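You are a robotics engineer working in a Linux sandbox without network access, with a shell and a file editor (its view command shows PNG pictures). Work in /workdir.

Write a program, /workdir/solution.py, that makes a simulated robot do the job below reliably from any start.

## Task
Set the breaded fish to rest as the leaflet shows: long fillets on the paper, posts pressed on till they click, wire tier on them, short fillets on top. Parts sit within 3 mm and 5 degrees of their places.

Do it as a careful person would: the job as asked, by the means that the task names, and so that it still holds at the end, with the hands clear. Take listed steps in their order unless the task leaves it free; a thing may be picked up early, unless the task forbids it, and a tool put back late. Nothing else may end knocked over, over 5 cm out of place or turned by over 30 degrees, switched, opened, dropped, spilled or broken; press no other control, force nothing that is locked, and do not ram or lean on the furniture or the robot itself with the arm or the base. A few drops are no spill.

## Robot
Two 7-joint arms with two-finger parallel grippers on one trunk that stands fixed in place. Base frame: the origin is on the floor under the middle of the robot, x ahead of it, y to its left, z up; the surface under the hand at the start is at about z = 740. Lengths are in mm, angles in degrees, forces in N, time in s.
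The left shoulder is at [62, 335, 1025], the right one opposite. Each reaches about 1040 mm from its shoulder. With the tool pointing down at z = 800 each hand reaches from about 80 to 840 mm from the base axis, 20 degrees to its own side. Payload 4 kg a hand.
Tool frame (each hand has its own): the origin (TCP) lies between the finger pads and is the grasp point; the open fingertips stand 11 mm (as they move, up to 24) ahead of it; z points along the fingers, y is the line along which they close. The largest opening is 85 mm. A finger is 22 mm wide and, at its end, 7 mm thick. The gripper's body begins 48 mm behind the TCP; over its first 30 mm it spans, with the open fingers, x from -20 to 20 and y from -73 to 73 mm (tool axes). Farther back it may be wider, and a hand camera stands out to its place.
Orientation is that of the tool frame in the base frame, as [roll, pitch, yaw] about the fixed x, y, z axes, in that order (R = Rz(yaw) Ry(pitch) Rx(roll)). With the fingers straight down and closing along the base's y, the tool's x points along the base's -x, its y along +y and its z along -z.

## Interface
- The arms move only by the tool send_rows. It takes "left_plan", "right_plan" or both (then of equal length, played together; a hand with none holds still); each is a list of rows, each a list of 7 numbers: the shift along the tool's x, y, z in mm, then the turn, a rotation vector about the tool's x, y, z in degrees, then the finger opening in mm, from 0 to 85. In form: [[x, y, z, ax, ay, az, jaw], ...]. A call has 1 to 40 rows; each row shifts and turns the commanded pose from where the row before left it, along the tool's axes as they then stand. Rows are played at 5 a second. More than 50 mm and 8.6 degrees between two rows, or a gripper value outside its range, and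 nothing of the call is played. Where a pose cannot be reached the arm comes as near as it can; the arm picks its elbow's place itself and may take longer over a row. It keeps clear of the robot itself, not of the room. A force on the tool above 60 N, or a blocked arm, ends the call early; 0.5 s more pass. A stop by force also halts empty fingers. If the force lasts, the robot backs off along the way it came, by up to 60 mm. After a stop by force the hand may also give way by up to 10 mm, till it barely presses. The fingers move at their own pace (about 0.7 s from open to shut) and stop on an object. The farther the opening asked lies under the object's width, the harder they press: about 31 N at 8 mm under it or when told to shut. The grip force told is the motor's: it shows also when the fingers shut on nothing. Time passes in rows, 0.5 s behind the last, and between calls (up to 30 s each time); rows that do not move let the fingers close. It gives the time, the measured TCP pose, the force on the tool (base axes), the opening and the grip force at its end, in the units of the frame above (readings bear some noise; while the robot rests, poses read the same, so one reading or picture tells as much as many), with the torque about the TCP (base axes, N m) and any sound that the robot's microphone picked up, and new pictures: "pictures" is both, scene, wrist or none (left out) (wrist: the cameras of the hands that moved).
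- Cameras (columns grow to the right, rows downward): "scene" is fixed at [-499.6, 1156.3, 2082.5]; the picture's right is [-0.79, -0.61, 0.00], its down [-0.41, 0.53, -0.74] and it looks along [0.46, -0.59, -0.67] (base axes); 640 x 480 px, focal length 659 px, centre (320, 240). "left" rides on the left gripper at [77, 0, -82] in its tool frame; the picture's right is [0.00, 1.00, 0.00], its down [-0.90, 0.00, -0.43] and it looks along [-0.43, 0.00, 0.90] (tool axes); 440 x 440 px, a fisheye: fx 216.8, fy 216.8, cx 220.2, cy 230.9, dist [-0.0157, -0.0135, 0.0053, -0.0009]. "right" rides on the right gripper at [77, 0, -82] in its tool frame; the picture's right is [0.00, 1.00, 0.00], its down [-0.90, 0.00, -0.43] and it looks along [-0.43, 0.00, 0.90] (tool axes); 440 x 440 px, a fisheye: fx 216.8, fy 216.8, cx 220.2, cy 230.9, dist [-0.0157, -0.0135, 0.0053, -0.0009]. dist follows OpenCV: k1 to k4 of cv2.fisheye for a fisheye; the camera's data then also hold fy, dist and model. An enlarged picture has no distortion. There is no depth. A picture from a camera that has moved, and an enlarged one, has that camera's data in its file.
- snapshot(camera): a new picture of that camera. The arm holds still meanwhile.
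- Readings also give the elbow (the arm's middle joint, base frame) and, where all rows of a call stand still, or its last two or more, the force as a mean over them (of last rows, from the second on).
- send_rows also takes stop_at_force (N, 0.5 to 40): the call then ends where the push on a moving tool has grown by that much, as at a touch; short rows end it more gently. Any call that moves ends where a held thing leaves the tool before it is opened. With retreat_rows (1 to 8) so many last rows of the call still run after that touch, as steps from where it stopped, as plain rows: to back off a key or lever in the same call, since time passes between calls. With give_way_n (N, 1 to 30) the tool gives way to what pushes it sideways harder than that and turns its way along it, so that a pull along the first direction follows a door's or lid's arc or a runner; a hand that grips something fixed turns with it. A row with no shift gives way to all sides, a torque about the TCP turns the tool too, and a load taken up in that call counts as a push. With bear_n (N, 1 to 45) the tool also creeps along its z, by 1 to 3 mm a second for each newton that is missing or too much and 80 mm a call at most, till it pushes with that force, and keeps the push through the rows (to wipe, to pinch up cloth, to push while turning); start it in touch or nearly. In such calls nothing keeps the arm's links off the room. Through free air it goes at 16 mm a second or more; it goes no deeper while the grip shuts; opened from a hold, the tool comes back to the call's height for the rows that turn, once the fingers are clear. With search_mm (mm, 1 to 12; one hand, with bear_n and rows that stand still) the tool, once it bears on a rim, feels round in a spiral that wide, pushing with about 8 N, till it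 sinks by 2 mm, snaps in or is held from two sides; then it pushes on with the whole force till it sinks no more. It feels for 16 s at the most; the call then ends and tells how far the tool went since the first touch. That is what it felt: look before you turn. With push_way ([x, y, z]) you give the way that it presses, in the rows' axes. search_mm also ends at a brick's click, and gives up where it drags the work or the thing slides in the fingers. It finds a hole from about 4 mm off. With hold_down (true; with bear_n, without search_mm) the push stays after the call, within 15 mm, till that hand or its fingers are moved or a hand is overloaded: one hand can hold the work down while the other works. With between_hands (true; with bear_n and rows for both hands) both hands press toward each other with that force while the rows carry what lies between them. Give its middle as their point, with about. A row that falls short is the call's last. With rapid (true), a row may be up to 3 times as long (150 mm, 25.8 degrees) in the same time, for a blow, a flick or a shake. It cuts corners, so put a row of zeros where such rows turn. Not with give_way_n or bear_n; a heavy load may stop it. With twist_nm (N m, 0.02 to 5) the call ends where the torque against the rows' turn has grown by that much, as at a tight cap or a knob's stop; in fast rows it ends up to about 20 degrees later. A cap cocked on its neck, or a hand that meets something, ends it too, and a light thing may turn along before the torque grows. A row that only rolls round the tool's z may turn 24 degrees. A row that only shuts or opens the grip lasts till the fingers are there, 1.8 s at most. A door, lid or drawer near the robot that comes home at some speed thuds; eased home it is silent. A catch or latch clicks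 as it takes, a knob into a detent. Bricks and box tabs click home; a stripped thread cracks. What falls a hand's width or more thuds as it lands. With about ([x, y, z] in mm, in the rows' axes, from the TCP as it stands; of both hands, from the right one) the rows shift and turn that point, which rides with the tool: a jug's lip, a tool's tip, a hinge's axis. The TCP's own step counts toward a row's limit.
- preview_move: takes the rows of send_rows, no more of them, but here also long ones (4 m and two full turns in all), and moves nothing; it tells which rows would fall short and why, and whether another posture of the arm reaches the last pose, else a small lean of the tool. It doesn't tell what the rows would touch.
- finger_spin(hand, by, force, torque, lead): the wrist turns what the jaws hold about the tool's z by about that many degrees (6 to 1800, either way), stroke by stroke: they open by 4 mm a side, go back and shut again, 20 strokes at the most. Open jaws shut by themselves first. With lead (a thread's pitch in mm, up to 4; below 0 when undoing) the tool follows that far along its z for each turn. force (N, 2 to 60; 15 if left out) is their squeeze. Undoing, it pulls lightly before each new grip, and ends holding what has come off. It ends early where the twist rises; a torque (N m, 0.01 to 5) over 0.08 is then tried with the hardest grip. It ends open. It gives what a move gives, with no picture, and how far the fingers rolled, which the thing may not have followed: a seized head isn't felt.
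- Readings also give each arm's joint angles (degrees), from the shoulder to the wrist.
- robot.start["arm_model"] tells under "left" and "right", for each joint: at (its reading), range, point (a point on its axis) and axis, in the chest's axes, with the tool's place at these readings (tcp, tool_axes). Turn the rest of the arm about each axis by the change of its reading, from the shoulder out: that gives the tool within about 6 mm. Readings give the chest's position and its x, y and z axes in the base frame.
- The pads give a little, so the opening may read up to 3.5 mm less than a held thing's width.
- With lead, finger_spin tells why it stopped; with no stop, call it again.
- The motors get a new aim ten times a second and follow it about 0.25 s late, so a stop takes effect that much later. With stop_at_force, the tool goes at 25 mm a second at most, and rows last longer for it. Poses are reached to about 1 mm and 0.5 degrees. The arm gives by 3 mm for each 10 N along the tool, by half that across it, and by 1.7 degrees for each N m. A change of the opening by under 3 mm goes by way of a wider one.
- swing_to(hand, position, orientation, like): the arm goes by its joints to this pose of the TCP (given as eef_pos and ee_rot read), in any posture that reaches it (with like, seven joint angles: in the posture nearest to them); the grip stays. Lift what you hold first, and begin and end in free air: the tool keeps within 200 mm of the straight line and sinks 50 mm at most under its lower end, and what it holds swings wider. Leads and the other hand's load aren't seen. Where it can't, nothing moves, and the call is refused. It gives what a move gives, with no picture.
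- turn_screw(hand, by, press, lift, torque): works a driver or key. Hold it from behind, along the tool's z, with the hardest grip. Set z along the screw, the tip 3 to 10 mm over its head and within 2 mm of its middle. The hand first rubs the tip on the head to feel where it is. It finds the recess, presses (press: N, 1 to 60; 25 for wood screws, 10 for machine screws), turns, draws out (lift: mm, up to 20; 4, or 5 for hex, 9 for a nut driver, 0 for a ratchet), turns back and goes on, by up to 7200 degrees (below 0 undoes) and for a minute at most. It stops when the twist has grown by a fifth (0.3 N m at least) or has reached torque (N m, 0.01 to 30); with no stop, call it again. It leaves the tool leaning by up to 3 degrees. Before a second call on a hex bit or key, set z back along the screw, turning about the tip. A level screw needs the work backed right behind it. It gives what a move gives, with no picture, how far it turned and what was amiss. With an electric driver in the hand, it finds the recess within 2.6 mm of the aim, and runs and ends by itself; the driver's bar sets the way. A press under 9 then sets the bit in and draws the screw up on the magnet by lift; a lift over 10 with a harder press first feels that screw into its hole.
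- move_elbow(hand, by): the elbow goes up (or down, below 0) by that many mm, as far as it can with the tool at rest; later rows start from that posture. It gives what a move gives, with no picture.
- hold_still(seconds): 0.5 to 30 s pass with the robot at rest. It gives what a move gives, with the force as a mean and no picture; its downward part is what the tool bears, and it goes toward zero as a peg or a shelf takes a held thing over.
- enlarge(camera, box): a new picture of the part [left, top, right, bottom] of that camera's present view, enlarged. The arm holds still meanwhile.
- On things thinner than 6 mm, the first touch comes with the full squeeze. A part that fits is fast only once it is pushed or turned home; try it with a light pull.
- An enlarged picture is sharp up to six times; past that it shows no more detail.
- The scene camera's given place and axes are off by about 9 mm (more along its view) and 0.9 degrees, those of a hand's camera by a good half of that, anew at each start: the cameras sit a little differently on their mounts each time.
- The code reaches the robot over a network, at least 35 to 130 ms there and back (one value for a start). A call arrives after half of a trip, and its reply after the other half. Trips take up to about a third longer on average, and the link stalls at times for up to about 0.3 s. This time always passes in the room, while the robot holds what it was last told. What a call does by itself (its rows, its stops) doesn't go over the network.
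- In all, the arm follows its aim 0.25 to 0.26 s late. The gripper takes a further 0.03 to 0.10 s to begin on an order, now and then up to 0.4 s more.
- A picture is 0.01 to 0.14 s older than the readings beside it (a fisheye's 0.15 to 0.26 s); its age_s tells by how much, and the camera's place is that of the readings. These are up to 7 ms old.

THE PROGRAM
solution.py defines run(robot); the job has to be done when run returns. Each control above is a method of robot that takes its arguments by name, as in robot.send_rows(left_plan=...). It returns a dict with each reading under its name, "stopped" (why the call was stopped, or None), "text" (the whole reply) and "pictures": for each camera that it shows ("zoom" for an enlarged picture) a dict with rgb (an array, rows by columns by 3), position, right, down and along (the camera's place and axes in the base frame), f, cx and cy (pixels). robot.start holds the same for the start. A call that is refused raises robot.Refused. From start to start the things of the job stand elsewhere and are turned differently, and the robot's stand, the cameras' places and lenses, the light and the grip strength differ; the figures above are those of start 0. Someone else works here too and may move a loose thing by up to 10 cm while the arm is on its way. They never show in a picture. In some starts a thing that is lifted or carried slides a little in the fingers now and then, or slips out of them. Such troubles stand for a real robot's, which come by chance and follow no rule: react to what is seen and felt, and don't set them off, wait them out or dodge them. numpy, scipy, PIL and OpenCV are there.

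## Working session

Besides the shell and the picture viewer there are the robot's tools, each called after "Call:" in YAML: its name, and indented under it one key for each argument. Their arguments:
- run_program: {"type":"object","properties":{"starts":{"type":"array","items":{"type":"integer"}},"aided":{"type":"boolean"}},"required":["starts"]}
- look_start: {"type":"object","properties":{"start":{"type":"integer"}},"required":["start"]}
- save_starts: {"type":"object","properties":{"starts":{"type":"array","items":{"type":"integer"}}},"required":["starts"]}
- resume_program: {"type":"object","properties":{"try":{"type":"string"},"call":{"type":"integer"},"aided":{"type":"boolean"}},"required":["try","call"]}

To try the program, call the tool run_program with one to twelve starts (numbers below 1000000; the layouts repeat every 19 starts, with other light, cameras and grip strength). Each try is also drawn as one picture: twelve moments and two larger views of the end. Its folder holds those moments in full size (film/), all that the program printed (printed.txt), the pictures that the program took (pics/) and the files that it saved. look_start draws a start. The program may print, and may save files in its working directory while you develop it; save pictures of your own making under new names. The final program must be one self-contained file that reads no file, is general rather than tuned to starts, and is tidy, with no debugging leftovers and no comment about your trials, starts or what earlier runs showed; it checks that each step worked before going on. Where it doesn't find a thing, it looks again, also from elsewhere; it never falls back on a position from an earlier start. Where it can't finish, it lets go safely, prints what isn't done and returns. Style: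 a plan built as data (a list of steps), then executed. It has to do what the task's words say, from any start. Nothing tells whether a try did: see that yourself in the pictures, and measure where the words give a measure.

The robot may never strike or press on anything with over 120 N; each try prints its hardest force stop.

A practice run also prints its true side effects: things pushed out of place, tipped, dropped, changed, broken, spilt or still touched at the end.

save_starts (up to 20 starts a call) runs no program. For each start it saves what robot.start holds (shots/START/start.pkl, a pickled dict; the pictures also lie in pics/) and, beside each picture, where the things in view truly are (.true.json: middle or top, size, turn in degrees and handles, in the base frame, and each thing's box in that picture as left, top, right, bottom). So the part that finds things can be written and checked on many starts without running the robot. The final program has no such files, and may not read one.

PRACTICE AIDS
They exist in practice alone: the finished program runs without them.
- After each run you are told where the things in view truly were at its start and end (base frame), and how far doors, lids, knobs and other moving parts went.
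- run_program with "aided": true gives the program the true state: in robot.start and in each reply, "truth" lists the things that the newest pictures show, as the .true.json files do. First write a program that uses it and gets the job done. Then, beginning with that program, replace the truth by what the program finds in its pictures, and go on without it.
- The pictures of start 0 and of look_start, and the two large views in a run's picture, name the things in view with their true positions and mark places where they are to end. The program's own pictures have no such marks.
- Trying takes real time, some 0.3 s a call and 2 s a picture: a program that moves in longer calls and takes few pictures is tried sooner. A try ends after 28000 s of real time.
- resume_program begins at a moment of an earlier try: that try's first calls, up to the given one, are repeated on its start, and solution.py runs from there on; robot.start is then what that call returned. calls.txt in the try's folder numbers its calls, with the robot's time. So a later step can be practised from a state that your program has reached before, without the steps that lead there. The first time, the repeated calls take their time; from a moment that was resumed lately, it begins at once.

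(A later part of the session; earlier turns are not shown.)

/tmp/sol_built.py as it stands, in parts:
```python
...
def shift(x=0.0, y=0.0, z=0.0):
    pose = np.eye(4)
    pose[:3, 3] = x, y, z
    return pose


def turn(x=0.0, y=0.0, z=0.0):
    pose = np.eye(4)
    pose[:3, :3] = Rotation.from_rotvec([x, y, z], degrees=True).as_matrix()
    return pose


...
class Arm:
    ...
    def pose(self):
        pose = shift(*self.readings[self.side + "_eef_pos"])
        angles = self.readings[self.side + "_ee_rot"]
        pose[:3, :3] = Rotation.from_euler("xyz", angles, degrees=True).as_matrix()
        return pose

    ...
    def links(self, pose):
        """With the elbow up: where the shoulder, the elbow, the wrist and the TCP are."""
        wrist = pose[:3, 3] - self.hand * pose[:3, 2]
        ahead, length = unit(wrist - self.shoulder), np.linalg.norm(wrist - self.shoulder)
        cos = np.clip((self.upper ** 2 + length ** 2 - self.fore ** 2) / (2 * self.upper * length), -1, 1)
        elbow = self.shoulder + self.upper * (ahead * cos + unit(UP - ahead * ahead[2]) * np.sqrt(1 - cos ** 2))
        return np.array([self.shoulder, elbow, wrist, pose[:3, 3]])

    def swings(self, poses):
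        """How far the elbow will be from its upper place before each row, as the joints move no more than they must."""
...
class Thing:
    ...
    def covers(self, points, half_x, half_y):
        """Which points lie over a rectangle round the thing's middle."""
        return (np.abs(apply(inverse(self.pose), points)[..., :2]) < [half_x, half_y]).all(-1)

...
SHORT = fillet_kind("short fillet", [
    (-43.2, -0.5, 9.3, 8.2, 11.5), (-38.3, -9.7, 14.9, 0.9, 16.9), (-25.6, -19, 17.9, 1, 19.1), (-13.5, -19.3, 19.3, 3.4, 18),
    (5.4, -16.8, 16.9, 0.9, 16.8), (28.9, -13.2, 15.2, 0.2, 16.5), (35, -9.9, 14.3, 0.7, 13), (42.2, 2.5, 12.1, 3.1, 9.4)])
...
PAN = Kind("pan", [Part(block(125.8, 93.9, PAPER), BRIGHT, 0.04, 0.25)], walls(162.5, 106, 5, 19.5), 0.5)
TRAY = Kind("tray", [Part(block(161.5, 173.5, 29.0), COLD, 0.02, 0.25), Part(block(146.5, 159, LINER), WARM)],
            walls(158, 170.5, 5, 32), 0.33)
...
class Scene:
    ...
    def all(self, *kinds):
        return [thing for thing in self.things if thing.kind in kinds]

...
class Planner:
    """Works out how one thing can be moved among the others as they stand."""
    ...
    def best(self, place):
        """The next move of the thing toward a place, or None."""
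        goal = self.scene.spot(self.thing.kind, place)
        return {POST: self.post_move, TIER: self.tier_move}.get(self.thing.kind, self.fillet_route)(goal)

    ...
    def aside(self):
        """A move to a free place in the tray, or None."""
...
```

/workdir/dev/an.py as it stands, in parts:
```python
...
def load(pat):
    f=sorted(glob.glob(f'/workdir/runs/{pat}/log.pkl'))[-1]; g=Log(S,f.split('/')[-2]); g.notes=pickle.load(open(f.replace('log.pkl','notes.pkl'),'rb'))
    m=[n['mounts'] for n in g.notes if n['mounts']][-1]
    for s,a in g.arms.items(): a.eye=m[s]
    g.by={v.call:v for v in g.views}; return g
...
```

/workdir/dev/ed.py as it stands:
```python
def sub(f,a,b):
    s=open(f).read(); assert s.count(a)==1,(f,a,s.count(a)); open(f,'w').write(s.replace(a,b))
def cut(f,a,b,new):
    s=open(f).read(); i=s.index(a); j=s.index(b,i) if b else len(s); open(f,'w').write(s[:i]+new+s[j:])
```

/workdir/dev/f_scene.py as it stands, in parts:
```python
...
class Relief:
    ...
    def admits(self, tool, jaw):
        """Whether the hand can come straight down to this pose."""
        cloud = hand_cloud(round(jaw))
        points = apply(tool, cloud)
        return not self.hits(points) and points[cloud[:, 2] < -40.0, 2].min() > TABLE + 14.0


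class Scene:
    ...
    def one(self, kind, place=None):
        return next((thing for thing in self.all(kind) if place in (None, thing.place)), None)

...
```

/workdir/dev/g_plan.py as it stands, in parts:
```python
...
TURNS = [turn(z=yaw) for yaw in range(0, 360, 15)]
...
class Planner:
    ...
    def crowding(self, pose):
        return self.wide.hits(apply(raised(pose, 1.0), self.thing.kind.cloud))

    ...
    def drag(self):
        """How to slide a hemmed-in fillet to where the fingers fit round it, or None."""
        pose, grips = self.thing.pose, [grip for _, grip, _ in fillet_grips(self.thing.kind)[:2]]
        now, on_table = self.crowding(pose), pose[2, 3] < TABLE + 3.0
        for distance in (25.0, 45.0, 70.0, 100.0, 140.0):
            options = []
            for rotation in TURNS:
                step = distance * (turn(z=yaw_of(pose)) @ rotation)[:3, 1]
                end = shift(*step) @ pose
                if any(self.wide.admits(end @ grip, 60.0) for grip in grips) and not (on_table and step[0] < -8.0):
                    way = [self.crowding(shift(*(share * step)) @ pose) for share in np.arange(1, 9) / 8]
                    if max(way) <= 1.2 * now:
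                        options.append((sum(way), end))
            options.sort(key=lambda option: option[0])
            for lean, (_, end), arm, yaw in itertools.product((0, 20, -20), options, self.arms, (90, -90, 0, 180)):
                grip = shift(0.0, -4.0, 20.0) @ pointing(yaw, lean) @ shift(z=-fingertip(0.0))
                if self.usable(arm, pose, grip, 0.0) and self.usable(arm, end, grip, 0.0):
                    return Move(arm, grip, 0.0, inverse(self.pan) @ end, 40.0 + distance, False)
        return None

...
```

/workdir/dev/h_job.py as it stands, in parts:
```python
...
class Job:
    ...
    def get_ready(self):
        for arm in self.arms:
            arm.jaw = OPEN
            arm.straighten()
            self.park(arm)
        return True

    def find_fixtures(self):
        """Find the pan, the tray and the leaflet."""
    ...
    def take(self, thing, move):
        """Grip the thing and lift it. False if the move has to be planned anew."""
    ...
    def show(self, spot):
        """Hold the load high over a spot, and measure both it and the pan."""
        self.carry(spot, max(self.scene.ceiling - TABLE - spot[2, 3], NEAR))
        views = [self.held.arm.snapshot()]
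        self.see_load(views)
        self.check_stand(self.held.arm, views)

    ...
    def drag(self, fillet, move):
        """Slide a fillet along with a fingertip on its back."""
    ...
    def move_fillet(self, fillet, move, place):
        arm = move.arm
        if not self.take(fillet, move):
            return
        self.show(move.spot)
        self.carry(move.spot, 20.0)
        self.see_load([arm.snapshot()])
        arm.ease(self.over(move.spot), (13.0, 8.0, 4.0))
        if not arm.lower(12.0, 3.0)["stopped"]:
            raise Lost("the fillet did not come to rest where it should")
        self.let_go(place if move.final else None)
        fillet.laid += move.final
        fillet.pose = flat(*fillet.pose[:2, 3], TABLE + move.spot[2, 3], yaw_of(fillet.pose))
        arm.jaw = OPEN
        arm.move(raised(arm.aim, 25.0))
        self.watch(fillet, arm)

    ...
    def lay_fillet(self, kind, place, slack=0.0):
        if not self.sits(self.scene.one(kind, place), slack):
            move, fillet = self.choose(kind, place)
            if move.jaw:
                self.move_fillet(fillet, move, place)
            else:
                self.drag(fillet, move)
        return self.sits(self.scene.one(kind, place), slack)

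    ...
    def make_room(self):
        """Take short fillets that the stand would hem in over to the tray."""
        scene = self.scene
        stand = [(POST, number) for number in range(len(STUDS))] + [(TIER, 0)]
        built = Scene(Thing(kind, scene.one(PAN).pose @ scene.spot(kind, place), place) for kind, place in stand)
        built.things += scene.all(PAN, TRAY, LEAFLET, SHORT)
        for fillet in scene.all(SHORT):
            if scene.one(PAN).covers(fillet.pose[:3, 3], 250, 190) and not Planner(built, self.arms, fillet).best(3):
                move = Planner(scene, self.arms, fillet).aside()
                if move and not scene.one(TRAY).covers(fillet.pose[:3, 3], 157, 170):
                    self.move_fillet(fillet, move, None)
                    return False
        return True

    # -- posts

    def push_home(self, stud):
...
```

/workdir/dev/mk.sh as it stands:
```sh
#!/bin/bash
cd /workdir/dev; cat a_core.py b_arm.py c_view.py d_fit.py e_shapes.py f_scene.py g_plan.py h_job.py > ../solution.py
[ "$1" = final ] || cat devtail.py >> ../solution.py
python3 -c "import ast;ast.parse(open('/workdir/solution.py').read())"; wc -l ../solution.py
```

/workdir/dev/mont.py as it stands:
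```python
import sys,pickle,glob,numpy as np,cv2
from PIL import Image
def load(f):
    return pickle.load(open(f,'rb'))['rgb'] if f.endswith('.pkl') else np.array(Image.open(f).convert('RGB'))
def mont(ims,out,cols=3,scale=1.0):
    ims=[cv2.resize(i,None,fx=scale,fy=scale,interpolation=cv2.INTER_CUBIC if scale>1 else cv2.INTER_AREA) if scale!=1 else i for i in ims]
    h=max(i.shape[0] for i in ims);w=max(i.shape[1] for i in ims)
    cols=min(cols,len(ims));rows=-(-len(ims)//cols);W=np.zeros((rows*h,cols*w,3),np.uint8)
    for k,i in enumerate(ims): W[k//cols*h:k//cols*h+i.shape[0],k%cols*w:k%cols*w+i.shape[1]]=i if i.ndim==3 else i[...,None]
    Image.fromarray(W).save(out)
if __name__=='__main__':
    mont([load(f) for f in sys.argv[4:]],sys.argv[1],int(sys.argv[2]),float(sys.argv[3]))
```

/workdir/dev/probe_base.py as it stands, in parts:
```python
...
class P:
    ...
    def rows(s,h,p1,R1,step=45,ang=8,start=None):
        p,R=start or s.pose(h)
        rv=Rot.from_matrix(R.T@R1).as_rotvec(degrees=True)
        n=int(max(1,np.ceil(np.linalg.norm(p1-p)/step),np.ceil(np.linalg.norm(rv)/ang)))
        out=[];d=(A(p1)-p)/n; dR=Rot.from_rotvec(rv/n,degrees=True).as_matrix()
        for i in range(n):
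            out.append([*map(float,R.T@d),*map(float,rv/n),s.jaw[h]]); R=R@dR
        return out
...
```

View /workdir/my/b.png

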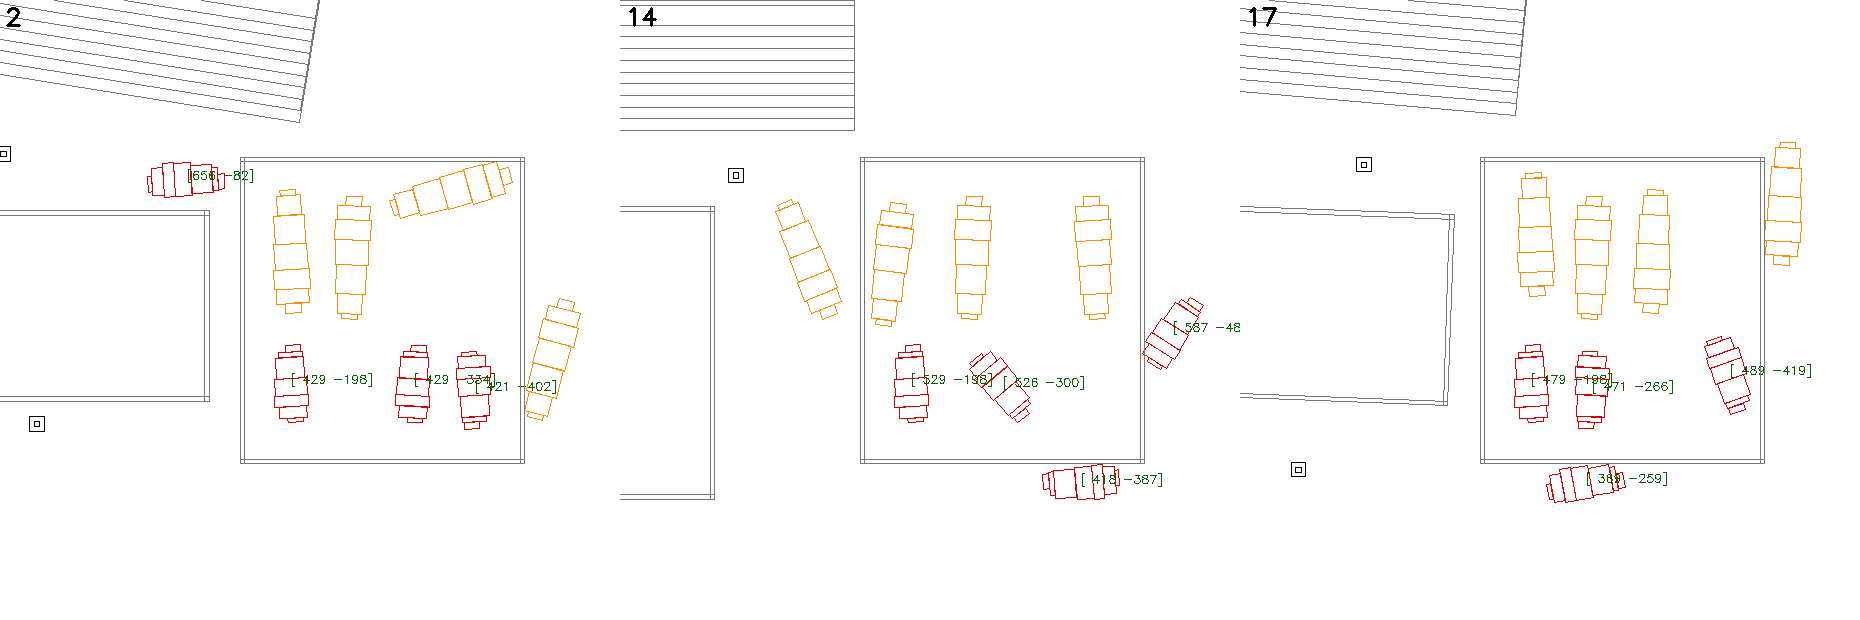

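```bash
cd /workdir/dev; export OMP_NUM_THREADS=1 OPENBLAS_NUM_THREADS=1; cat ed.py; python3 - <<'E'
from ed import *
cut('g_plan.py','''        now, on_table = self.crowding(pose)''','''                    way = [self.crowding(''','''        tray, now = self.scene.one(TRAY).pose, self.crowding(pose)
        foremost = min(tray[0, 3] - TABLE_EDGE + 30.0, pose[0, 3] - 2.5)
        for distance in (25.0, 45.0, 70.0, 100.0, 140.0, 190.0, 240.0):
            options = []
            for rotation in TURNS:
                step = distance * (tray @ rotation)[:3, 1]
                end = shift(*step) @ pose
                if end[0, 3] > foremost and any(self.wide.admits(end @ grip, 60.0) for grip in grips):
''')
sub('f_scene.py','''LYING = ''','''TABLE_EDGE = 215.0                 # and the table begins this far before it
LYING = ''')
E
sed -n '/def drag/,/return None/p' g_plan.py; timeout 550 python3 -u t_plan.py
```

```text
def sub(f,a,b):
    s=open(f).read(); assert s.count(a)==1,(f,a,s.count(a)); open(f,'w').write(s.replace(a,b))
def cut(f,a,b,new):
    s=open(f).read(); i=s.index(a); j=s.index(b,i) if b else len(s); open(f,'w').write(s[:i]+new+s[j:])
    def drag(self):
        """How to slide a hemmed-in fillet to where the fingers fit round it, or None."""
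        pose, grips = self.thing.pose, [grip for _, grip, _ in fillet_grips(self.thing.kind)[:2]]
        tray, now = self.scene.one(TRAY).pose, self.crowding(pose)
        foremost = min(tray[0, 3] - TABLE_EDGE + 30.0, pose[0, 3] - 2.5)
        for distance in (25.0, 45.0, 70.0, 100.0, 140.0, 190.0, 240.0):
            options = []
            for rotation in TURNS:
                step = distance * (tray @ rotation)[:3, 1]
                end = shift(*step) @ pose
                if end[0, 3] > foremost and any(self.wide.admits(end @ grip, 60.0) for grip in grips):
                    way = [self.crowding(shift(*(share * step)) @ pose) for share in np.arange(1, 9) / 8]
                    if max(way) <= 1.2 * now:
                        options.append((sum(way), end))
            options.sort(key=lambda option: option[0])
            for lean, (_, end), arm, yaw in itertools.product((0, 20, -20), options, self.arms, (90, -90, 0, 180)):
                grip = shift(0.0, -4.0, 20.0) @ pointing(yaw, lean) @ shift(z=-fingertip(0.0))
                if self.usable(arm, pose, grip, 0.0) and self.usable(arm, end, grip, 0.0):
                    return Move(arm, grip, 0.0, inverse(self.pan) @ end, 40.0 + distance, False)
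        return None
0 r r r D[0, -25]r | l r r l12 | l swing 11 | r r D[0, 25]r D[12, 22]r | 10
1 l26 r14 r14 rj47a-13 | l l r12 l22 | l swing -106 | l l r14 r | 5
2 r r D[0, -25]r D[-24, 6]r | l r l r | l swing 41 | r r r NONE | 9
3 r r r r | l l r r | l swing -82 | l r rj52 D[-12, -22]r | 4
4 r14a-17 r14 r rj47 | l l l12 l12 | l swing -8 | l l r r | 4
5 r r r r | l r l l | l swing -85 | r r r D[6, 24]r | 5
6 r14 r r D[0, -45]r | l l l l | l swing 20 | l r r r | 5
7 r14 r r rj47a21 | l r l12 l | l swing 18 | l r r D[0, -45]r | 6
8 l14 l14a24 r14 r14j47 | l l r12 l | l swing -90 | l l r14j52 D[0, 45]l | 8
9 r14 r14 r rj47 | l l r l | l swing 88 | l lj52 r r | 3
10 r14 r r r | l r r22 l | l swing -85 | r14 r rj47 r14a9 | 3
11 r r r D[18, 18]r | l r r l12j34 | l swing 87 | r r r r | 4
12 r r rj52 D[-32, -32]r | l l r l | l swing -62 | r r D[0, -25]r D[6, 24]r | 8
13 r r r r | l l l l | l swing 34 | r r r r | 2
14 l14 ra9 r D[-12, -22]r | r22 l l l | l swing 6 | l14 r14 D[-12, -22]r D[0, -100]r | 10
15 la-13 r14 ra-13 rj47 | l l l l | l swing -61 | l14a-12 r14a8 r14j47a8 D[25, 0]r | 7
16 r r r r | l l l l | l swing 13 | r r r D[-7, -24]r | 5
17 r rj52 r D[-23, -39]r | r35j36 r r12 l | l swing -62 | l r D[18, 18]r D[0, 140]r | 10
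18 la-13 r r r | l l r r | l swing 48 | l r r r | 2
```

```bash
cd /workdir/dev; export OMP_NUM_THREADS=1 OPENBLAS_NUM_THREADS=1; python3 - <<'E'
from ed import *
cut('h_job.py','''        for fillet in scene.all(SHORT):
            if scene.one(PAN).covers(fillet.pose[:3, 3], 250''','''        return True

    # -- posts''','''        for fillet in scene.all(SHORT):
            middle = fillet.pose[:3, 3]
            near = scene.one(PAN).covers(middle, 250, 190) and not scene.one(TRAY).covers(middle, 157, 170)
            if near and not Planner(built, self.arms, fillet).best(3):
                planner = Planner(scene, self.arms, fillet)
                move = planner.aside() or planner.drag()
                if move:
                    self.move_fillet(fillet, move, None)
                    return False
''')
sub('h_job.py','''        arm = move.arm
        if not self.take(fillet, move):
            return
        self.show(move.spot)''','''        arm = move.arm
        if not move.jaw:
            return self.drag(fillet, move)
        if not self.take(fillet, move):
            return
        self.show(move.spot)''')
sub('h_job.py','''            if move.jaw:
                self.move_fillet(fillet, move, place)
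            else:
                self.drag(fillet, move)
''','''            self.move_fillet(fillet, move, place)
''')
E
./mk.sh; cat t_e.py; python3 - <<'E'
# check the elbow prediction against a logged run
from an import *
g=load('*014*58*') if glob.glob('/workdir/runs/*014*58*') else None
print(sorted(glob.glob('/workdir/runs/*'))[-8:])
E
```

```text
1671 ../solution.py
from show import *
g=load(sys.argv[1]); side=sys.argv[2]; lo,hi=map(int,sys.argv[3:5])
for i in range(lo,hi+1):
    n,k,r,tag=g.L[i]
    if side+'_plan' in k or k.get('hand')==side:
        print(i,n[:6],len(k.get(side+'_plan',[])),np.round(r[side+'_eef_pos']),np.round(r[side+'_ee_rot']),'J',np.round(r[side+'_joint angles']),'E',np.round(r[side+'_elbow']),(r.get('stopped') or '')[-90:-45])
['/workdir/runs/013_start65', '/workdir/runs/013_start74', '/workdir/runs/014_start51', '/workdir/runs/014_start57', '/workdir/runs/014_start58', '/workdir/runs/014_start59', '/workdir/runs/014_start65', '/workdir/runs/014_start74']
```

```bash
cd /workdir/dev; export OMP_NUM_THREADS=1 OPENBLAS_NUM_THREADS=1; cat off.py | head -60; cat > t_sw.py <<'E'
from an import *
for pat in sys.argv[1:]:
  g=load(pat); rows=[]
  for i in range(2,len(g.L)):
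    n,k,r,tag=g.L[i]
    for side in ('left','right'):
        if side+'_plan' in k and len(k[side+'_plan'])>5 and not r['stopped'] and 'bear_n' not in k and 'stop_at_force' not in k:
            prev=next(g.L[j][2] for j in range(i-1,-1,-1) if side+'_eef_pos' in g.L[j][2])
            rd=dict(g.L[0][2]); rd.update(prev); a=g.arms[side]; a.readings=rd; a.aim=a.pose
            P=[]; p=a.aim
            for row in k[side+'_plan']: p=p@shift(*row[:3])@turn(*row[3:6]); P.append(p)
            s=a.swings(P+[p]); act=np.linalg.norm(np.array(r[side+'_elbow'])-a.links(p)[1])
            rows.append((i,side,s[0],s[-1],act))
  R=np.array([r[2:] for r in rows]); e=R[:,1]-R[:,2]
  print(pat,len(R),'rms',e.std().round(1),'max',np.abs(e).max().round(),'no-change rms',(R[:,0]-R[:,2]).std().round(1))
  for r in rows:
    if abs(r[3]-r[4])>25 or r[4]>120: print('  ',r[0],r[1],np.round(r[2:]))
E
timeout 500 python3 t_sw.py 014_start58 014_start65 014_start51
```

```text
"""offline harness"""
import pickle,glob,sys,types,numpy as np,cv2
sys.path.insert(0,'/workdir/dev')
from mont import mont
def build(*mods):
    m=types.ModuleType('sol'); sys.modules['sol']=m
    src=''.join(open(f'/workdir/dev/{x}.py').read() for x in mods)
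    open('/tmp/sol_built.py','w').write(src)
    exec(compile(src,'/tmp/sol_built.py','exec'),m.__dict__); return m
def unpack(p): return {**p,'rgb':cv2.imdecode(np.frombuffer(p['rgb'],np.uint8),1)}
class Log:
    def __init__(s,S,run):
        s.name=run.split('/')[-1]; s.L=pickle.load(open(f'/workdir/runs/{s.name}/log.pkl','rb'))
        st=dict(s.L[0][2]); st['pictures']={c:unpack(p) for c,p in st['pictures'].items()}
        s.robot=types.SimpleNamespace(start=st); rd=dict(st)
        s.arms={k:S.Arm(s.robot,k,rd) for k in ('left','right')}
        s.views=[]; s.truth={}
        s.n=int(s.name.split('start')[1])
        for i,(n,k,r,tag) in enumerate(s.L[1:]):
            rd.update({a:b for a,b in r.items() if a!='pictures'})
            for c,p in r['pictures'].items():
                side=k.get('camera',c)
                if side=='scene' or c=='zoom': continue
                v=S.View(unpack(p),s.arms[side]); v.tag=tag; v.truth=r.get('truth'); v.call=i+1; v.zoom=c=='zoom'; s.views.append(v)
        from truth import things
        s.things=things(s.n%19)
    def tagged(s,tag,side=None): return [v for v in s.views if v.tag==tag and side in (None,v.arm.side)]
    def true(s,name): return [t for t in s.things if name in t['name']]
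def logs(S,pat='00[78]*'):
    for f in sorted(glob.glob(f'/workdir/runs/{pat}/log.pkl')):
        if '008_start20' in f or '008_start29' in f: continue
        yield Log(S,f.split('/')[-2])
def calibrated(g):
    C=pickle.load(open('/workdir/dev/mounts.pkl','rb'))
    for s,a in g.arms.items(): a.eye=a.eye@C[g.name,s]
    return g
014_start58 164 rms 5.9 max 24.0 no-change rms 45.3
   14 left [ 31. 131. 139.]
   100 right [101. 146. 144.]
   283 right [ 44. 221. 233.]
   299 right [ 91. 226. 230.]
   339 right [ 59. 179. 181.]
   351 left [ 24. 152. 146.]
   379 left [108. 127. 127.]
   385 left [110. 134. 132.]
   389 left [108. 115. 131.]
   391 left [129. 138. 144.]
   395 left [106. 138. 143.]
   398 left [146. 134. 141.]
014_start65 167 rms 8.0 max 77.0 no-change rms 44.2
   14 left [ 34. 139. 145.]
   31 right [  5. 170. 152.]
   35 right [ 65. 130. 132.]
   92 left [59. 44. 15.]
   144 right [ 35. 130. 134.]
   278 right [ 55. 198. 216.]
   346 left [ 91. 132. 123.]
   356 right [ 56. 172. 171.]
   368 left [ 50. 195. 196.]
   370 left [196. 162. 169.]
   374 right [ 51. 136. 140.]
   376 right [140. 141. 137.]
   382 right [139. 141. 140.]
   407 right [ 19.  27. 104.]
   409 left [ 34. 129. 131.]
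   411 left [131. 137. 134.]
   417 left [136. 137. 137.]
   418 left [136. 146. 140.]
   420 left [140. 148. 151.]
   427 left [151. 142. 142.]
   432 left [118. 137. 135.]
014_start51 116 rms 23.2 max 240.0 no-change rms 37.9
   6 right [ 50. 151. 151.]
   40 left [ 1. 55. 14.]
   48 left [ 99. 212. 212.]
   222 left [92. 50. 10.]
   235 right [ 79. 287.  47.]
   249 left [28. 18. 47.]
   342 right [ 64. 137. 133.]
```

Call:
run_program:
  starts: [58,74,65,59,71,79,80,82,88,91]
  aided: true

```text
start 58: the program ran to its end; ended at 1027 s after 517 calls; force stops 0; side effects: none; picture: runs/015_start58/film.png
truly, at the start (base frame, mm): lined resting pan middle [615.0, 155.0, 750.0], turned -90.0 degrees; upper wire tier middle [646.0, 574.0, 769.0], turned 16.0 degrees; long breaded fillet middle [690.0, -84.0, 762.0], turned 76.0 degrees; long breaded fillet middle [668.0, -166.0, 762.0], turned 88.0 degrees; long breaded fillet middle [676.0, -234.0, 762.0], turned -92.0 degrees; long breaded fillet middle [668.0, -302.0, 762.0], turned 93.0 degrees; short breaded fillet middle [451.0, 3.0, 750.0], turned 135.0 degrees; short breaded fillet middle [521.0, -166.0, 762.0], turned 88.0 degrees; short breaded fillet middle [529.0, -234.0, 762.0], turned -92.0 degrees; short breaded fillet middle [521.0, -302.0, 762.0], turned 93.0 degrees; rack post middle [440.0, 153.0, 776.0], turned 116.0 degrees; rack post middle [531.0, 391.0, 784.0], turned -17.0 degrees; rack post middle [454.0, 379.0, 784.0], turned -51.0 degrees; rack post middle [780.0, 216.0, 776.0], turned 157.0 degrees; black dredging tray middle [610.0, -200.0, 756.0], turned -90.0 degrees; white drying board middle [607.0, 483.0, 750.0], turned -89.0 degrees
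truly, at the end (base frame, mm): lined resting pan middle [615.0, 155.0, 750.0], turned -90.0 degrees; upper wire tier middle [614.0, 156.0, 824.0], turned -90.0 degrees; long breaded fillet middle [615.0, 65.0, 757.0], turned -90.0 degrees; long breaded fillet middle [616.0, 125.0, 757.0], turned -90.0 degrees; long breaded fillet middle [615.0, 245.0, 757.0], turned -90.0 degrees; long breaded fillet middle [616.0, 185.0, 757.0], turned -90.0 degrees; short breaded fillet middle [613.0, 186.0, 819.0], turned -89.0 degrees; short breaded fillet middle [614.0, 247.0, 819.0], turned -90.0 degrees; short breaded fillet middle [613.0, 65.0, 819.0], turned -90.0 degrees; short breaded fillet middle [616.0, 126.0, 819.0], turned -91.0 degrees; rack post middle [532.0, 15.0, 783.0], turned 102.0 degrees; rack post middle [698.0, 295.0, 783.0], turned -32.0 degrees; rack post middle [532.0, 295.0, 783.0], turned -66.0 degrees; rack post middle [698.0, 15.0, 783.0], turned 142.0 degrees; white drying board middle [607.0, 483.0, 750.0], turned -89.0 degrees; black dredging tray middle [610.0, -200.0, 756.0], turned -90.0 degrees
lay short fillet 3 on the tier: the right arm was stopped: stopped in row 7 (right hand): the held thing left the tool; the commanded pose is now the measured one
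lay short fillet 3 on the tier: the left arm was stopped: stopped in row 7 (left hand): the held thing left the tool; the commanded pose is now the measured one
The fish is set to rest.
calls 518 pics 123 t 1026.9 cpu 54

start 74: the program ran to its end; ended at 1028 s after 510 calls; force stops 0; side effects: none; picture: runs/015_start74/film.png
truly, at the start (base frame, mm): lined resting pan middle [566.0, 53.0, 750.0], turned -92.0 degrees; upper wire tier middle [614.0, 483.0, 769.0], turned -30.0 degrees; long breaded fillet middle [645.0, -203.0, 762.0], turned -89.0 degrees; long breaded fillet middle [618.0, -266.0, 762.0], turned 88.0 degrees; long breaded fillet middle [626.0, -334.0, 762.0], turned -92.0 degrees; long breaded fillet middle [679.0, -480.0, 750.0], turned -93.0 degrees; short breaded fillet middle [479.0, -198.0, 762.0], turned -87.0 degrees; short breaded fillet middle [471.0, -266.0, 762.0], turned 88.0 degrees; short breaded fillet middle [369.0, -259.0, 750.0], turned -170.0 degrees; short breaded fillet middle [489.0, -419.0, 762.0], turned 109.0 degrees; rack post middle [383.0, 59.0, 776.0], turned -120.0 degrees; rack post middle [735.0, 222.0, 776.0], turned 13.0 degrees; rack post middle [722.0, -13.0, 776.0], turned -47.0 degrees; rack post middle [529.0, 227.0, 762.0], turned -20.0 degrees; black dredging tray middle [560.0, -300.0, 756.0], turned -90.0 degrees
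truly, at the end (base frame, mm): lined resting pan middle [566.0, 53.0, 750.0], turned -92.0 degrees; upper wire tier middle [566.0, 52.0, 824.0], turned -92.0 degrees; long breaded fillet middle [564.0, 23.0, 757.0], turned -91.0 degrees; long breaded fillet middle [567.0, 83.0, 757.0], turned -92.0 degrees; long breaded fillet middle [567.0, 142.0, 757.0], turned -91.0 degrees; long breaded fillet middle [563.0, -37.0, 757.0], turned -92.0 degrees; short breaded fillet middle [567.0, 83.0, 819.0], turned -92.0 degrees; short breaded fillet middle [568.0, 142.0, 819.0], turned -92.0 degrees; short breaded fillet middle [564.0, -38.0, 819.0], turned -92.0 degrees; short breaded fillet middle [566.0, 22.0, 819.0], turned -92.0 degrees; rack post middle [487.0, 195.0, 783.0], turned -122.0 degrees; rack post middle [479.0, -85.0, 783.0], turned -18.0 degrees; rack post middle [645.0, -90.0, 783.0], turned -48.0 degrees; rack post middle [653.0, 190.0, 783.0], turned 39.0 degrees; black dredging tray middle [560.0, -300.0, 756.0], turned -90.0 degrees; white drying board middle [564.0, 405.0, 750.0], turned -85.0 degrees
lay short fillet 3 on the tier: the fingers did not find the fillet
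The fish is set to rest.
calls 511 pics 126 t 1028.4 cpu 51

start 65: the program ran to its end; ended at 883 s after 468 calls; force stops 0; side effects: none; picture: runs/015_start65/film.png
truly, at the start (base frame, mm): lined resting pan middle [642.0, 151.0, 750.0], turned -88.0 degrees; upper wire tier middle [562.0, 615.0, 769.0], turned -178.0 degrees; long breaded fillet middle [676.0, -98.0, 762.0], turned -87.0 degrees; long breaded fillet middle [648.0, -175.0, 762.0], turned 87.0 degrees; long breaded fillet middle [641.0, -290.0, 762.0], turned -86.0 degrees; long breaded fillet middle [682.0, -396.0, 750.0], turned 116.0 degrees; short breaded fillet middle [419.0, -60.0, 750.0], turned 3.0 degrees; short breaded fillet middle [437.0, 127.0, 750.0], turned -171.0 degrees; short breaded fillet middle [512.0, -181.0, 762.0], turned -118.0 degrees; short breaded fillet middle [531.0, -396.0, 750.0], turned -145.0 degrees; rack post middle [426.0, 279.0, 776.0], turned 159.0 degrees; rack post middle [459.0, 217.0, 776.0], turned -101.0 degrees; rack post middle [725.0, 387.0, 784.0], turned -62.0 degrees; rack post middle [435.0, 322.0, 776.0], turned -170.0 degrees; black dredging tray middle [610.0, -200.0, 756.0], turned -90.0 degrees; white drying board middle [605.0, 490.0, 750.0], turned -90.0 degrees
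truly, at the end (base frame, mm): lined resting pan middle [642.0, 151.0, 750.0], turned -88.0 degrees; upper wire tier middle [643.0, 151.0, 824.0], turned 92.0 degrees; long breaded fillet middle [639.0, 241.0, 757.0], turned -88.0 degrees; long breaded fillet middle [644.0, 121.0, 757.0], turned -88.0 degrees; long breaded fillet middle [641.0, 181.0, 757.0], turned -88.0 degrees; long breaded fillet middle [646.0, 60.0, 757.0], turned -88.0 degrees; short breaded fillet middle [647.0, 60.0, 819.0], turned -88.0 degrees; short breaded fillet middle [641.0, 182.0, 819.0], turned -88.0 degrees; short breaded fillet middle [638.0, 241.0, 819.0], turned -88.0 degrees; short breaded fillet middle [644.0, 120.0, 819.0], turned -88.0 degrees; rack post middle [730.0, 14.0, 783.0], turned 115.0 degrees; rack post middle [555.0, 288.0, 783.0], turned -84.0 degrees; rack post middle [721.0, 294.0, 783.0], turned -75.0 degrees; rack post middle [564.0, 8.0, 783.0], turned 162.0 degrees; white drying board middle [605.0, 490.0, 750.0], turned -90.0 degrees; black dredging tray middle [610.0, -200.0, 756.0], turned -90.0 degrees
The fish is set to rest.
calls 469 pics 111 t 882.9 cpu 47

start 59: the program ran to its end; ended at 1012 s after 551 calls; force stops 0; side effects: none; picture: runs/015_start59/film.png
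truly, at the start (base frame, mm): lined resting pan middle [515.0, 55.0, 750.0], turned -90.0 degrees; upper wire tier middle [486.0, 516.0, 769.0], turned 49.0 degrees; long breaded fillet middle [576.0, -198.0, 762.0], turned -87.0 degrees; long breaded fillet middle [568.0, -266.0, 762.0], turned 88.0 degrees; long breaded fillet middle [455.0, -487.0, 750.0], turned 75.0 degrees; long breaded fillet middle [642.0, -376.0, 762.0], turned 16.0 degrees; short breaded fillet middle [429.0, -198.0, 762.0], turned -87.0 degrees; short breaded fillet middle [656.0, -82.0, 750.0], turned -177.0 degrees; short breaded fillet middle [429.0, -334.0, 762.0], turned -92.0 degrees; short breaded fillet middle [421.0, -402.0, 762.0], turned 93.0 degrees; rack post middle [695.0, 238.0, 776.0], turned -159.0 degrees; rack post middle [684.0, 121.0, 776.0], turned 80.0 degrees; rack post middle [384.0, 84.0, 776.0], turned -14.0 degrees; rack post middle [327.0, 214.0, 776.0], turned -168.0 degrees; black dredging tray middle [510.0, -300.0, 756.0], turned -90.0 degrees; resting stand leaflet middle [848.0, -14.0, 873.0], turned -100.0 degrees
truly, at the end (base frame, mm): lined resting pan middle [515.0, 55.0, 750.0], turned -90.0 degrees; upper wire tier middle [516.0, 56.0, 824.0], turned 90.0 degrees; long breaded fillet middle [514.0, 85.0, 757.0], turned -89.0 degrees; long breaded fillet middle [516.0, 145.0, 757.0], turned -90.0 degrees; long breaded fillet middle [516.0, -35.0, 757.0], turned -90.0 degrees; long breaded fillet middle [515.0, 26.0, 757.0], turned -90.0 degrees; short breaded fillet middle [514.0, 145.0, 819.0], turned -90.0 degrees; short breaded fillet middle [514.0, -35.0, 819.0], turned -89.0 degrees; short breaded fillet middle [514.0, 85.0, 819.0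], turned -90.0 degrees; short breaded fillet middle [517.0, 25.0, 819.0], turned -90.0 degrees; rack post middle [598.0, 195.0, 783.0], turned -159.0 degrees; rack post middle [598.0, -85.0, 783.0], turned 65.0 degrees; rack post middle [432.0, -85.0, 783.0], turned -29.0 degrees; rack post middle [432.0, 195.0, 783.0], turned 177.0 degrees; black dredging tray middle [510.0, -300.0, 756.0], turned -90.0 degrees; white drying board middle [505.0, 390.0, 750.0], turned -90.0 degrees
The fish is set to rest.
calls 552 pics 140 t 1012.4 cpu 72

start 71: the program ran to its end; ended at 798 s after 434 calls; force stops 0; side effects: none; picture: runs/015_start71/film.png
truly, at the start (base frame, mm): lined resting pan middle [563.0, 126.0, 750.0], turned -180.0 degrees; upper wire tier middle [660.0, 478.0, 769.0], turned 174.0 degrees; long breaded fillet middle [661.0, -176.0, 762.0], turned 83.0 degrees; long breaded fillet middle [668.0, -266.0, 762.0], turned 88.0 degrees; long breaded fillet middle [667.0, -83.0, 750.0], turned -68.0 degrees; long breaded fillet middle [668.0, -402.0, 762.0], turned 93.0 degrees; short breaded fillet middle [529.0, -198.0, 762.0], turned -87.0 degrees; short breaded fillet middle [418.0, -387.0, 750.0], turned 4.0 degrees; short breaded fillet middle [526.0, -300.0, 762.0], turned 130.0 degrees; short breaded fillet middle [587.0, -489.0, 750.0], turned -123.0 degrees; rack post middle [651.0, 284.0, 784.0], turned -19.0 degrees; rack post middle [432.0, 268.0, 776.0], turned -143.0 degrees; rack post middle [760.0, -4.0, 776.0], turned 125.0 degrees; rack post middle [426.0, 348.0, 776.0], turned 23.0 degrees; black dredging tray middle [610.0, -300.0, 756.0], turned -90.0 degrees; white drying board middle [627.0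, 399.0, 750.0], turned -89.0 degrees
truly, at the end (base frame, mm): lined resting pan middle [563.0, 126.0, 750.0], turned -180.0 degrees; upper wire tier middle [563.0, 126.0, 824.0], turned -179.0 degrees; long breaded fillet middle [472.0, 126.0, 757.0], turned -180.0 degrees; long breaded fillet middle [533.0, 126.0, 757.0], turned 180.0 degrees; long breaded fillet middle [652.0, 127.0, 757.0], turned -179.0 degrees; long breaded fillet middle [594.0, 126.0, 757.0], turned -179.0 degrees; short breaded fillet middle [653.0, 125.0, 819.0], turned 179.0 degrees; short breaded fillet middle [473.0, 125.0, 819.0], turned -180.0 degrees; short breaded fillet middle [593.0, 125.0, 819.0], turned -180.0 degrees; short breaded fillet middle [533.0, 124.0, 819.0], turned -180.0 degrees; rack post middle [702.0, 210.0, 783.0], turned -18.0 degrees; rack post middle [423.0, 42.0, 783.0], turned -172.0 degrees; rack post middle [703.0, 44.0, 783.0], turned 126.0 degrees; rack post middle [422.0, 208.0, 783.0], turned 8.0 degrees; black dredging tray middle [610.0, -300.0, 756.0], turned -90.0 degrees; white drying board middle [627.0, 399.0, 750.0], turned -89.0 degrees
The fish is set to rest.
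calls 435 pics 105 t 798.1 cpu 46

start 79: the program ran to its end; ended at 836 s after 484 calls; force stops 0; side effects: none; picture: runs/015_start79/film.png
truly, at the start (base frame, mm): lined resting pan middle [563.0, 61.0, 750.0], turned -92.0 degrees; upper wire tier middle [496.0, 446.0, 769.0], turned -10.0 degrees; long breaded fillet middle [576.0, -198.0, 762.0], turned -87.0 degrees; long breaded fillet middle [568.0, -266.0, 762.0], turned 88.0 degrees; long breaded fillet middle [576.0, -334.0, 762.0], turned -92.0 degrees; long breaded fillet middle [568.0, -402.0, 762.0], turned 93.0 degrees; short breaded fillet middle [334.0, -113.0, 750.0], turned -27.0 degrees; short breaded fillet middle [433.0, -176.0, 762.0], turned -63.0 degrees; short breaded fillet middle [397.0, -373.0, 762.0], turned 26.0 degrees; short breaded fillet middle [421.0, -498.0, 750.0], turned -60.0 degrees; rack post middle [388.0, 60.0, 776.0], turned -80.0 degrees; rack post middle [348.0, 286.0, 784.0], turned -142.0 degrees; rack post middle [451.0, 298.0, 784.0], turned 24.0 degrees; rack post middle [682.0, 301.0, 776.0], turned 155.0 degrees; black dredging tray middle [510.0, -300.0, 756.0], turned -90.0 degrees; white drying board middle [505.0, 390.0, 750.0], turned -90.0 degrees
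truly, at the end (base frame, mm): lined resting pan middle [563.0, 61.0, 750.0], turned -92.0 degrees; upper wire tier middle [562.0, 61.0, 824.0], turned -92.0 degrees; long breaded fillet middle [566.0, 152.0, 757.0], turned -92.0 degrees; long breaded fillet middle [562.0, 31.0, 757.0], turned -93.0 degrees; long breaded fillet middle [563.0, 92.0, 757.0], turned -92.0 degrees; long breaded fillet middle [559.0, -28.0, 757.0], turned -92.0 degrees; short breaded fillet middle [565.0, 151.0, 819.0], turned -92.0 degrees; short breaded fillet middle [557.0, -29.0, 819.0], turned -91.0 degrees; short breaded fillet middle [564.0, 90.0, 819.0], turned -92.0 degrees; short breaded fillet middle [563.0, 31.0, 819.0], turned -93.0 degrees; rack post middle [640.0, -82.0, 783.0], turned -113.0 degrees; rack post middle [475.0, -75.0, 783.0], turned -174.0 degrees; rack post middle [486.0, 205.0, 783.0], turned 6.0 degrees; rack post middle [651.0, 198.0, 783.0], turned 138.0 degrees; black dredging tray middle [510.0, -300.0, 756.0], turned -90.0 degrees; white drying board middle [505.0, 390.0, 750.0], turned -90.0 degrees
The fish is set to rest.
calls 485 pics 112 t 835.6 cpu 38

start 80: the program ran to its end; ended at 739 s after 402 calls; force stops 0; side effects: none; picture: runs/015_start80/film.png
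truly, at the start (base frame, mm): lined resting pan middle [610.0, 115.0, 750.0], turned -89.0 degrees; upper wire tier middle [571.0, 537.0, 769.0], turned -81.0 degrees; long breaded fillet middle [635.0, -138.0, 762.0], turned -87.0 degrees; long breaded fillet middle [668.0, -216.0, 762.0], turned 88.0 degrees; long breaded fillet middle [676.0, -284.0, 762.0], turned -92.0 degrees; long breaded fillet middle [668.0, -352.0, 762.0], turned 93.0 degrees; short breaded fillet middle [422.0, 56.0, 750.0], turned -12.0 degrees; short breaded fillet middle [521.0, -216.0, 762.0], turned 88.0 degrees; short breaded fillet middle [529.0, -284.0, 762.0], turned -92.0 degrees; short breaded fillet middle [421.0, -70.0, 750.0], turned 5.0 degrees; rack post middle [735.0, 331.0, 784.0], turned -63.0 degrees; rack post middle [693.0, 318.0, 784.0], turned 169.0 degrees; rack post middle [748.0, 277.0, 776.0], turned 42.0 degrees; rack post middle [798.0, 330.0, 776.0], turned -68.0 degrees; black dredging tray middle [610.0, -250.0, 756.0], turned -90.0 degrees; white drying board middle [601.0, 457.0, 750.0], turned -91.0 degrees
truly, at the end (base frame, mm): lined resting pan middle [611.0, 115.0, 750.0], turned -89.0 degrees; upper wire tier middle [610.0, 115.0, 824.0], turned -89.0 degrees; long breaded fillet middle [612.0, 26.0, 757.0], turned -88.0 degrees; long breaded fillet middle [611.0, 85.0, 757.0], turned -89.0 degrees; long breaded fillet middle [609.0, 207.0, 757.0], turned -88.0 degrees; long breaded fillet middle [610.0, 145.0, 757.0], turned -89.0 degrees; short breaded fillet middle [611.0, 145.0, 819.0], turned -89.0 degrees; short breaded fillet middle [613.0, 25.0, 819.0], turned -89.0 degrees; short breaded fillet middle [610.0, 86.0, 819.0],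 turned -88.0 degrees; short breaded fillet middle [607.0, 206.0, 819.0], turned -89.0 degrees; rack post middle [697.0, -23.0, 783.0], turned -47.0 degrees; rack post middle [525.0, 254.0, 783.0], turned 155.0 degrees; rack post middle [691.0, 257.0, 783.0], turned 43.0 degrees; rack post middle [531.0, -26.0, 783.0], turned -97.0 degrees; white drying board middle [601.0, 457.0, 750.0], turned -91.0 degrees; black dredging tray middle [612.0, -250.0, 756.0], turned -90.0 degrees
The fish is set to rest.
calls 403 pics 94 t 738.9 cpu 39

start 82: the program ran to its end; ended at 829 s after 465 calls; force stops 0; side effects: none; picture: runs/015_start82/film.png
truly, at the start (base frame, mm): lined resting pan middle [515.0, 155.0, 750.0], turned -90.0 degrees; upper wire tier middle [544.0, 595.0, 769.0], turned -110.0 degrees; long breaded fillet middle [626.0, -107.0, 762.0], turned -143.0 degrees; long breaded fillet middle [408.0, -379.0, 750.0], turned 83.0 degrees; long breaded fillet middle [576.0, -234.0, 762.0], turned -92.0 degrees; long breaded fillet middle [568.0, -302.0, 762.0], turned 93.0 degrees; short breaded fillet middle [429.0, -98.0, 762.0], turned -87.0 degrees; short breaded fillet middle [421.0, -166.0, 762.0], turned 88.0 degrees; short breaded fillet middle [429.0, -234.0, 762.0], turned -92.0 degrees; short breaded fillet middle [421.0, -302.0, 762.0], turned 93.0 degrees; rack post middle [689.0, 254.0, 776.0], turned 54.0 degrees; rack post middle [366.0, 205.0, 776.0], turned 46.0 degrees; rack post middle [702.0, 176.0, 776.0], turned 128.0 degrees; rack post middle [365.0, 388.0, 784.0], turned 97.0 degrees; black dredging tray middle [510.0, -200.0, 756.0], turned -90.0 degrees; resting stand leaflet middle [854.0,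 146.0, 873.0], turned -83.0 degrees
truly, at the end (base frame, mm): lined resting pan middle [515.0, 155.0, 750.0], turned -90.0 degrees; upper wire tier middle [515.0, 155.0, 824.0], turned -90.0 degrees; long breaded fillet middle [515.0, 246.0, 757.0], turned -90.0 degrees; long breaded fillet middle [515.0, 66.0, 757.0], turned -90.0 degrees; long breaded fillet middle [515.0, 186.0, 757.0], turned -90.0 degrees; long breaded fillet middle [515.0, 125.0, 757.0], turned -90.0 degrees; short breaded fillet middle [513.0, 245.0, 819.0], turned -89.0 degrees; short breaded fillet middle [516.0, 66.0, 819.0], turned -90.0 degrees; short breaded fillet middle [515.0, 125.0, 819.0], turned -90.0 degrees; short breaded fillet middle [516.0, 185.0, 819.0], turned -90.0 degrees; rack post middle [598.0, 295.0, 783.0], turned 55.0 degrees; rack post middle [432.0, 295.0, 783.0], turned 61.0 degrees; rack post middle [598.0, 15.0, 783.0], turned 113.0 degrees; rack post middle [432.0, 15.0, 783.0], turned 52.0 degrees; white drying board middle [517.0, 492.0, 750.0], turned -92.0 degrees; black dredging tray middle [510.0, -200.0, 756.0], turned -90.0 degrees
The fish is set to rest.
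calls 466 pics 111 t 828.7 cpu 44

start 88: the program ran to its end; ended at 1165 s after 607 calls; force stops 0; side effects: none; picture: runs/015_start88/film.png
truly, at the start (base frame, mm): lined resting pan middle [468.0, 71.0, 750.0], turned -163.0 degrees; upper wire tier middle [464.0, 557.0, 769.0], turned 79.0 degrees; long breaded fillet middle [526.0, -148.0, 762.0], turned -87.0 degrees; long breaded fillet middle [518.0, -216.0, 762.0], turned 88.0 degrees; long breaded fillet middle [525.0, -361.0, 762.0], turned -93.0 degrees; long breaded fillet middle [501.0, -431.0, 750.0], turned -93.0 degrees; short breaded fillet middle [391.0, -122.0, 762.0], turned 96.0 degrees; short breaded fillet middle [371.0, -216.0, 762.0], turned 88.0 degrees; short breaded fillet middle [379.0, -284.0, 762.0], turned -92.0 degrees; short breaded fillet middle [349.0, -374.0, 762.0], turned -113.0 degrees; rack post middle [474.0, 319.0, 784.0], turned -144.0 degrees; rack post middle [376.0, 360.0, 784.0], turned 102.0 degrees; rack post middle [297.0, 251.0, 776.0], turned 73.0 degrees; rack post middle [652.0, 371.0, 776.0], turned -33.0 degrees; black dredging tray middle [460.0, -250.0, 756.0], turned -90.0 degrees; resting stand leaflet middle [787.0, 218.0, 873.0], turned -93.0 degrees
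truly, at the end (base frame, mm): lined resting pan middle [468.0, 71.0, 750.0], turned -163.0 degrees; upper wire tier middle [468.0, 71.0, 824.0], turned 17.0 degrees; long breaded fillet middle [497.0, 80.0, 757.0], turned -163.0 degrees; long breaded fillet middle [555.0, 97.0, 757.0], turned -163.0 degrees; long breaded fillet middle [439.0, 62.0, 757.0], turned -163.0 degrees; long breaded fillet middle [382.0, 46.0, 757.0], turned -162.0 degrees; short breaded fillet middle [382.0, 44.0, 819.0], turned -163.0 degrees; short breaded fillet middle [554.0, 96.0, 819.0], turned -163.0 degrees; short breaded fillet middle [498.0, 81.0, 819.0], turned -163.0 degrees; short breaded fillet middle [440.0, 61.0, 819.0], turned -163.0 degrees; rack post middle [626.0, 32.0, 783.0], turned -169.0 degrees; rack post middle [310.0, 109.0, 783.0], turned 63.0 degrees; rack post middle [358.0, -49.0, 783.0], turned 45.0 degrees; rack post middle [578.0, 191.0, 783.0], turned -46.0 degrees; white drying board middle [448.0, 452.0, 750.0], turned -88.0 degrees; black dredging tray middle [460.0, -250.0, 756.0], turned -90.0 degrees
lay short fillet 1 on the tier: the right arm was stopped: stopped in row 1 (right hand): the held thing left the tool; the commanded pose is now the measured one
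lay short fillet 1 on the tier: a short fillet is not where it was
lay short fillet 3 on the tier: the right arm was stopped: stopped in row 1 (right hand): the held thing left the tool; the commanded pose is now the measured one
The fish is set to rest.
calls 608 pics 145 t 1165.3 cpu 73

start 91: the program ran to its end; ended at 903 s after 483 calls; force stops 0; side effects: none; picture: runs/015_start91/film.png
truly, at the start (base frame, mm): lined resting pan middle [594.0, 155.0, 750.0], turned -88.0 degrees; upper wire tier middle [621.0, 577.0, 769.0], turned 153.0 degrees; long breaded fillet middle [626.0, -98.0, 762.0], turned -87.0 degrees; long breaded fillet middle [641.0, -166.0, 762.0], turned -83.0 degrees; long breaded fillet middle [592.0, -399.0, 750.0], turned 91.0 degrees; long breaded fillet middle [638.0, -299.0, 762.0], turned -94.0 degrees; short breaded fillet middle [422.0, -104.0, 762.0], turned 5.0 degrees; short breaded fillet middle [392.0, 44.0, 750.0], turned 62.0 degrees; short breaded fillet middle [473.0, -216.0, 762.0], turned -61.0 degrees; short breaded fillet middle [449.0, -392.0, 750.0], turned 127.0 degrees; rack post middle [368.0, 417.0, 776.0], turned 121.0 degrees; rack post middle [739.0, 319.0, 776.0], turned 171.0 degrees; rack post middle [407.0, 273.0, 776.0], turned 94.0 degrees; rack post middle [380.0, 346.0, 776.0], turned -42.0 degrees; black dredging tray middle [560.0, -200.0, 756.0], turned -90.0 degrees; white drying board middle [567.0, 504.0, 750.0], turned -93.0 degrees
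truly, at the end (base frame, mm): lined resting pan middle [594.0, 155.0, 750.0], turned -88.0 degrees; upper wire tier middle [593.0, 155.0, 824.0], turned 92.0 degrees; long breaded fillet middle [591.0, 245.0, 757.0], turned -88.0 degrees; long breaded fillet middle [594.0, 126.0, 757.0], turned -87.0 degrees; long breaded fillet middle [598.0, 64.0, 757.0], turned -88.0 degrees; long breaded fillet middle [593.0, 185.0, 757.0], turned -87.0 degrees; short breaded fillet middle [599.0, 65.0, 819.0], turned -88.0 degrees; short breaded fillet middle [589.0, 246.0, 819.0], turned -88.0 degrees; short breaded fillet middle [592.0, 186.0, 819.0], turned -88.0 degrees; short breaded fillet middle [596.0, 125.0, 819.0], turned -88.0 degrees; rack post middle [517.0, 11.0, 783.0], turned 78.0 degrees; rack post middle [671.0, 298.0, 783.0], turned 170.0 degrees; rack post middle [505.0, 291.0, 783.0], turned 96.0 degrees; rack post middle [683.0, 18.0, 783.0], turned -67.0 degrees; white drying board middle [567.0, 504.0, 750.0], turned -93.0 degrees; black dredging tray middle [560.0, -200.0, 756.0], turned -90.0 degrees
The fish is set to rest.
calls 484 pics 111 t 902.7 cpu 47
```

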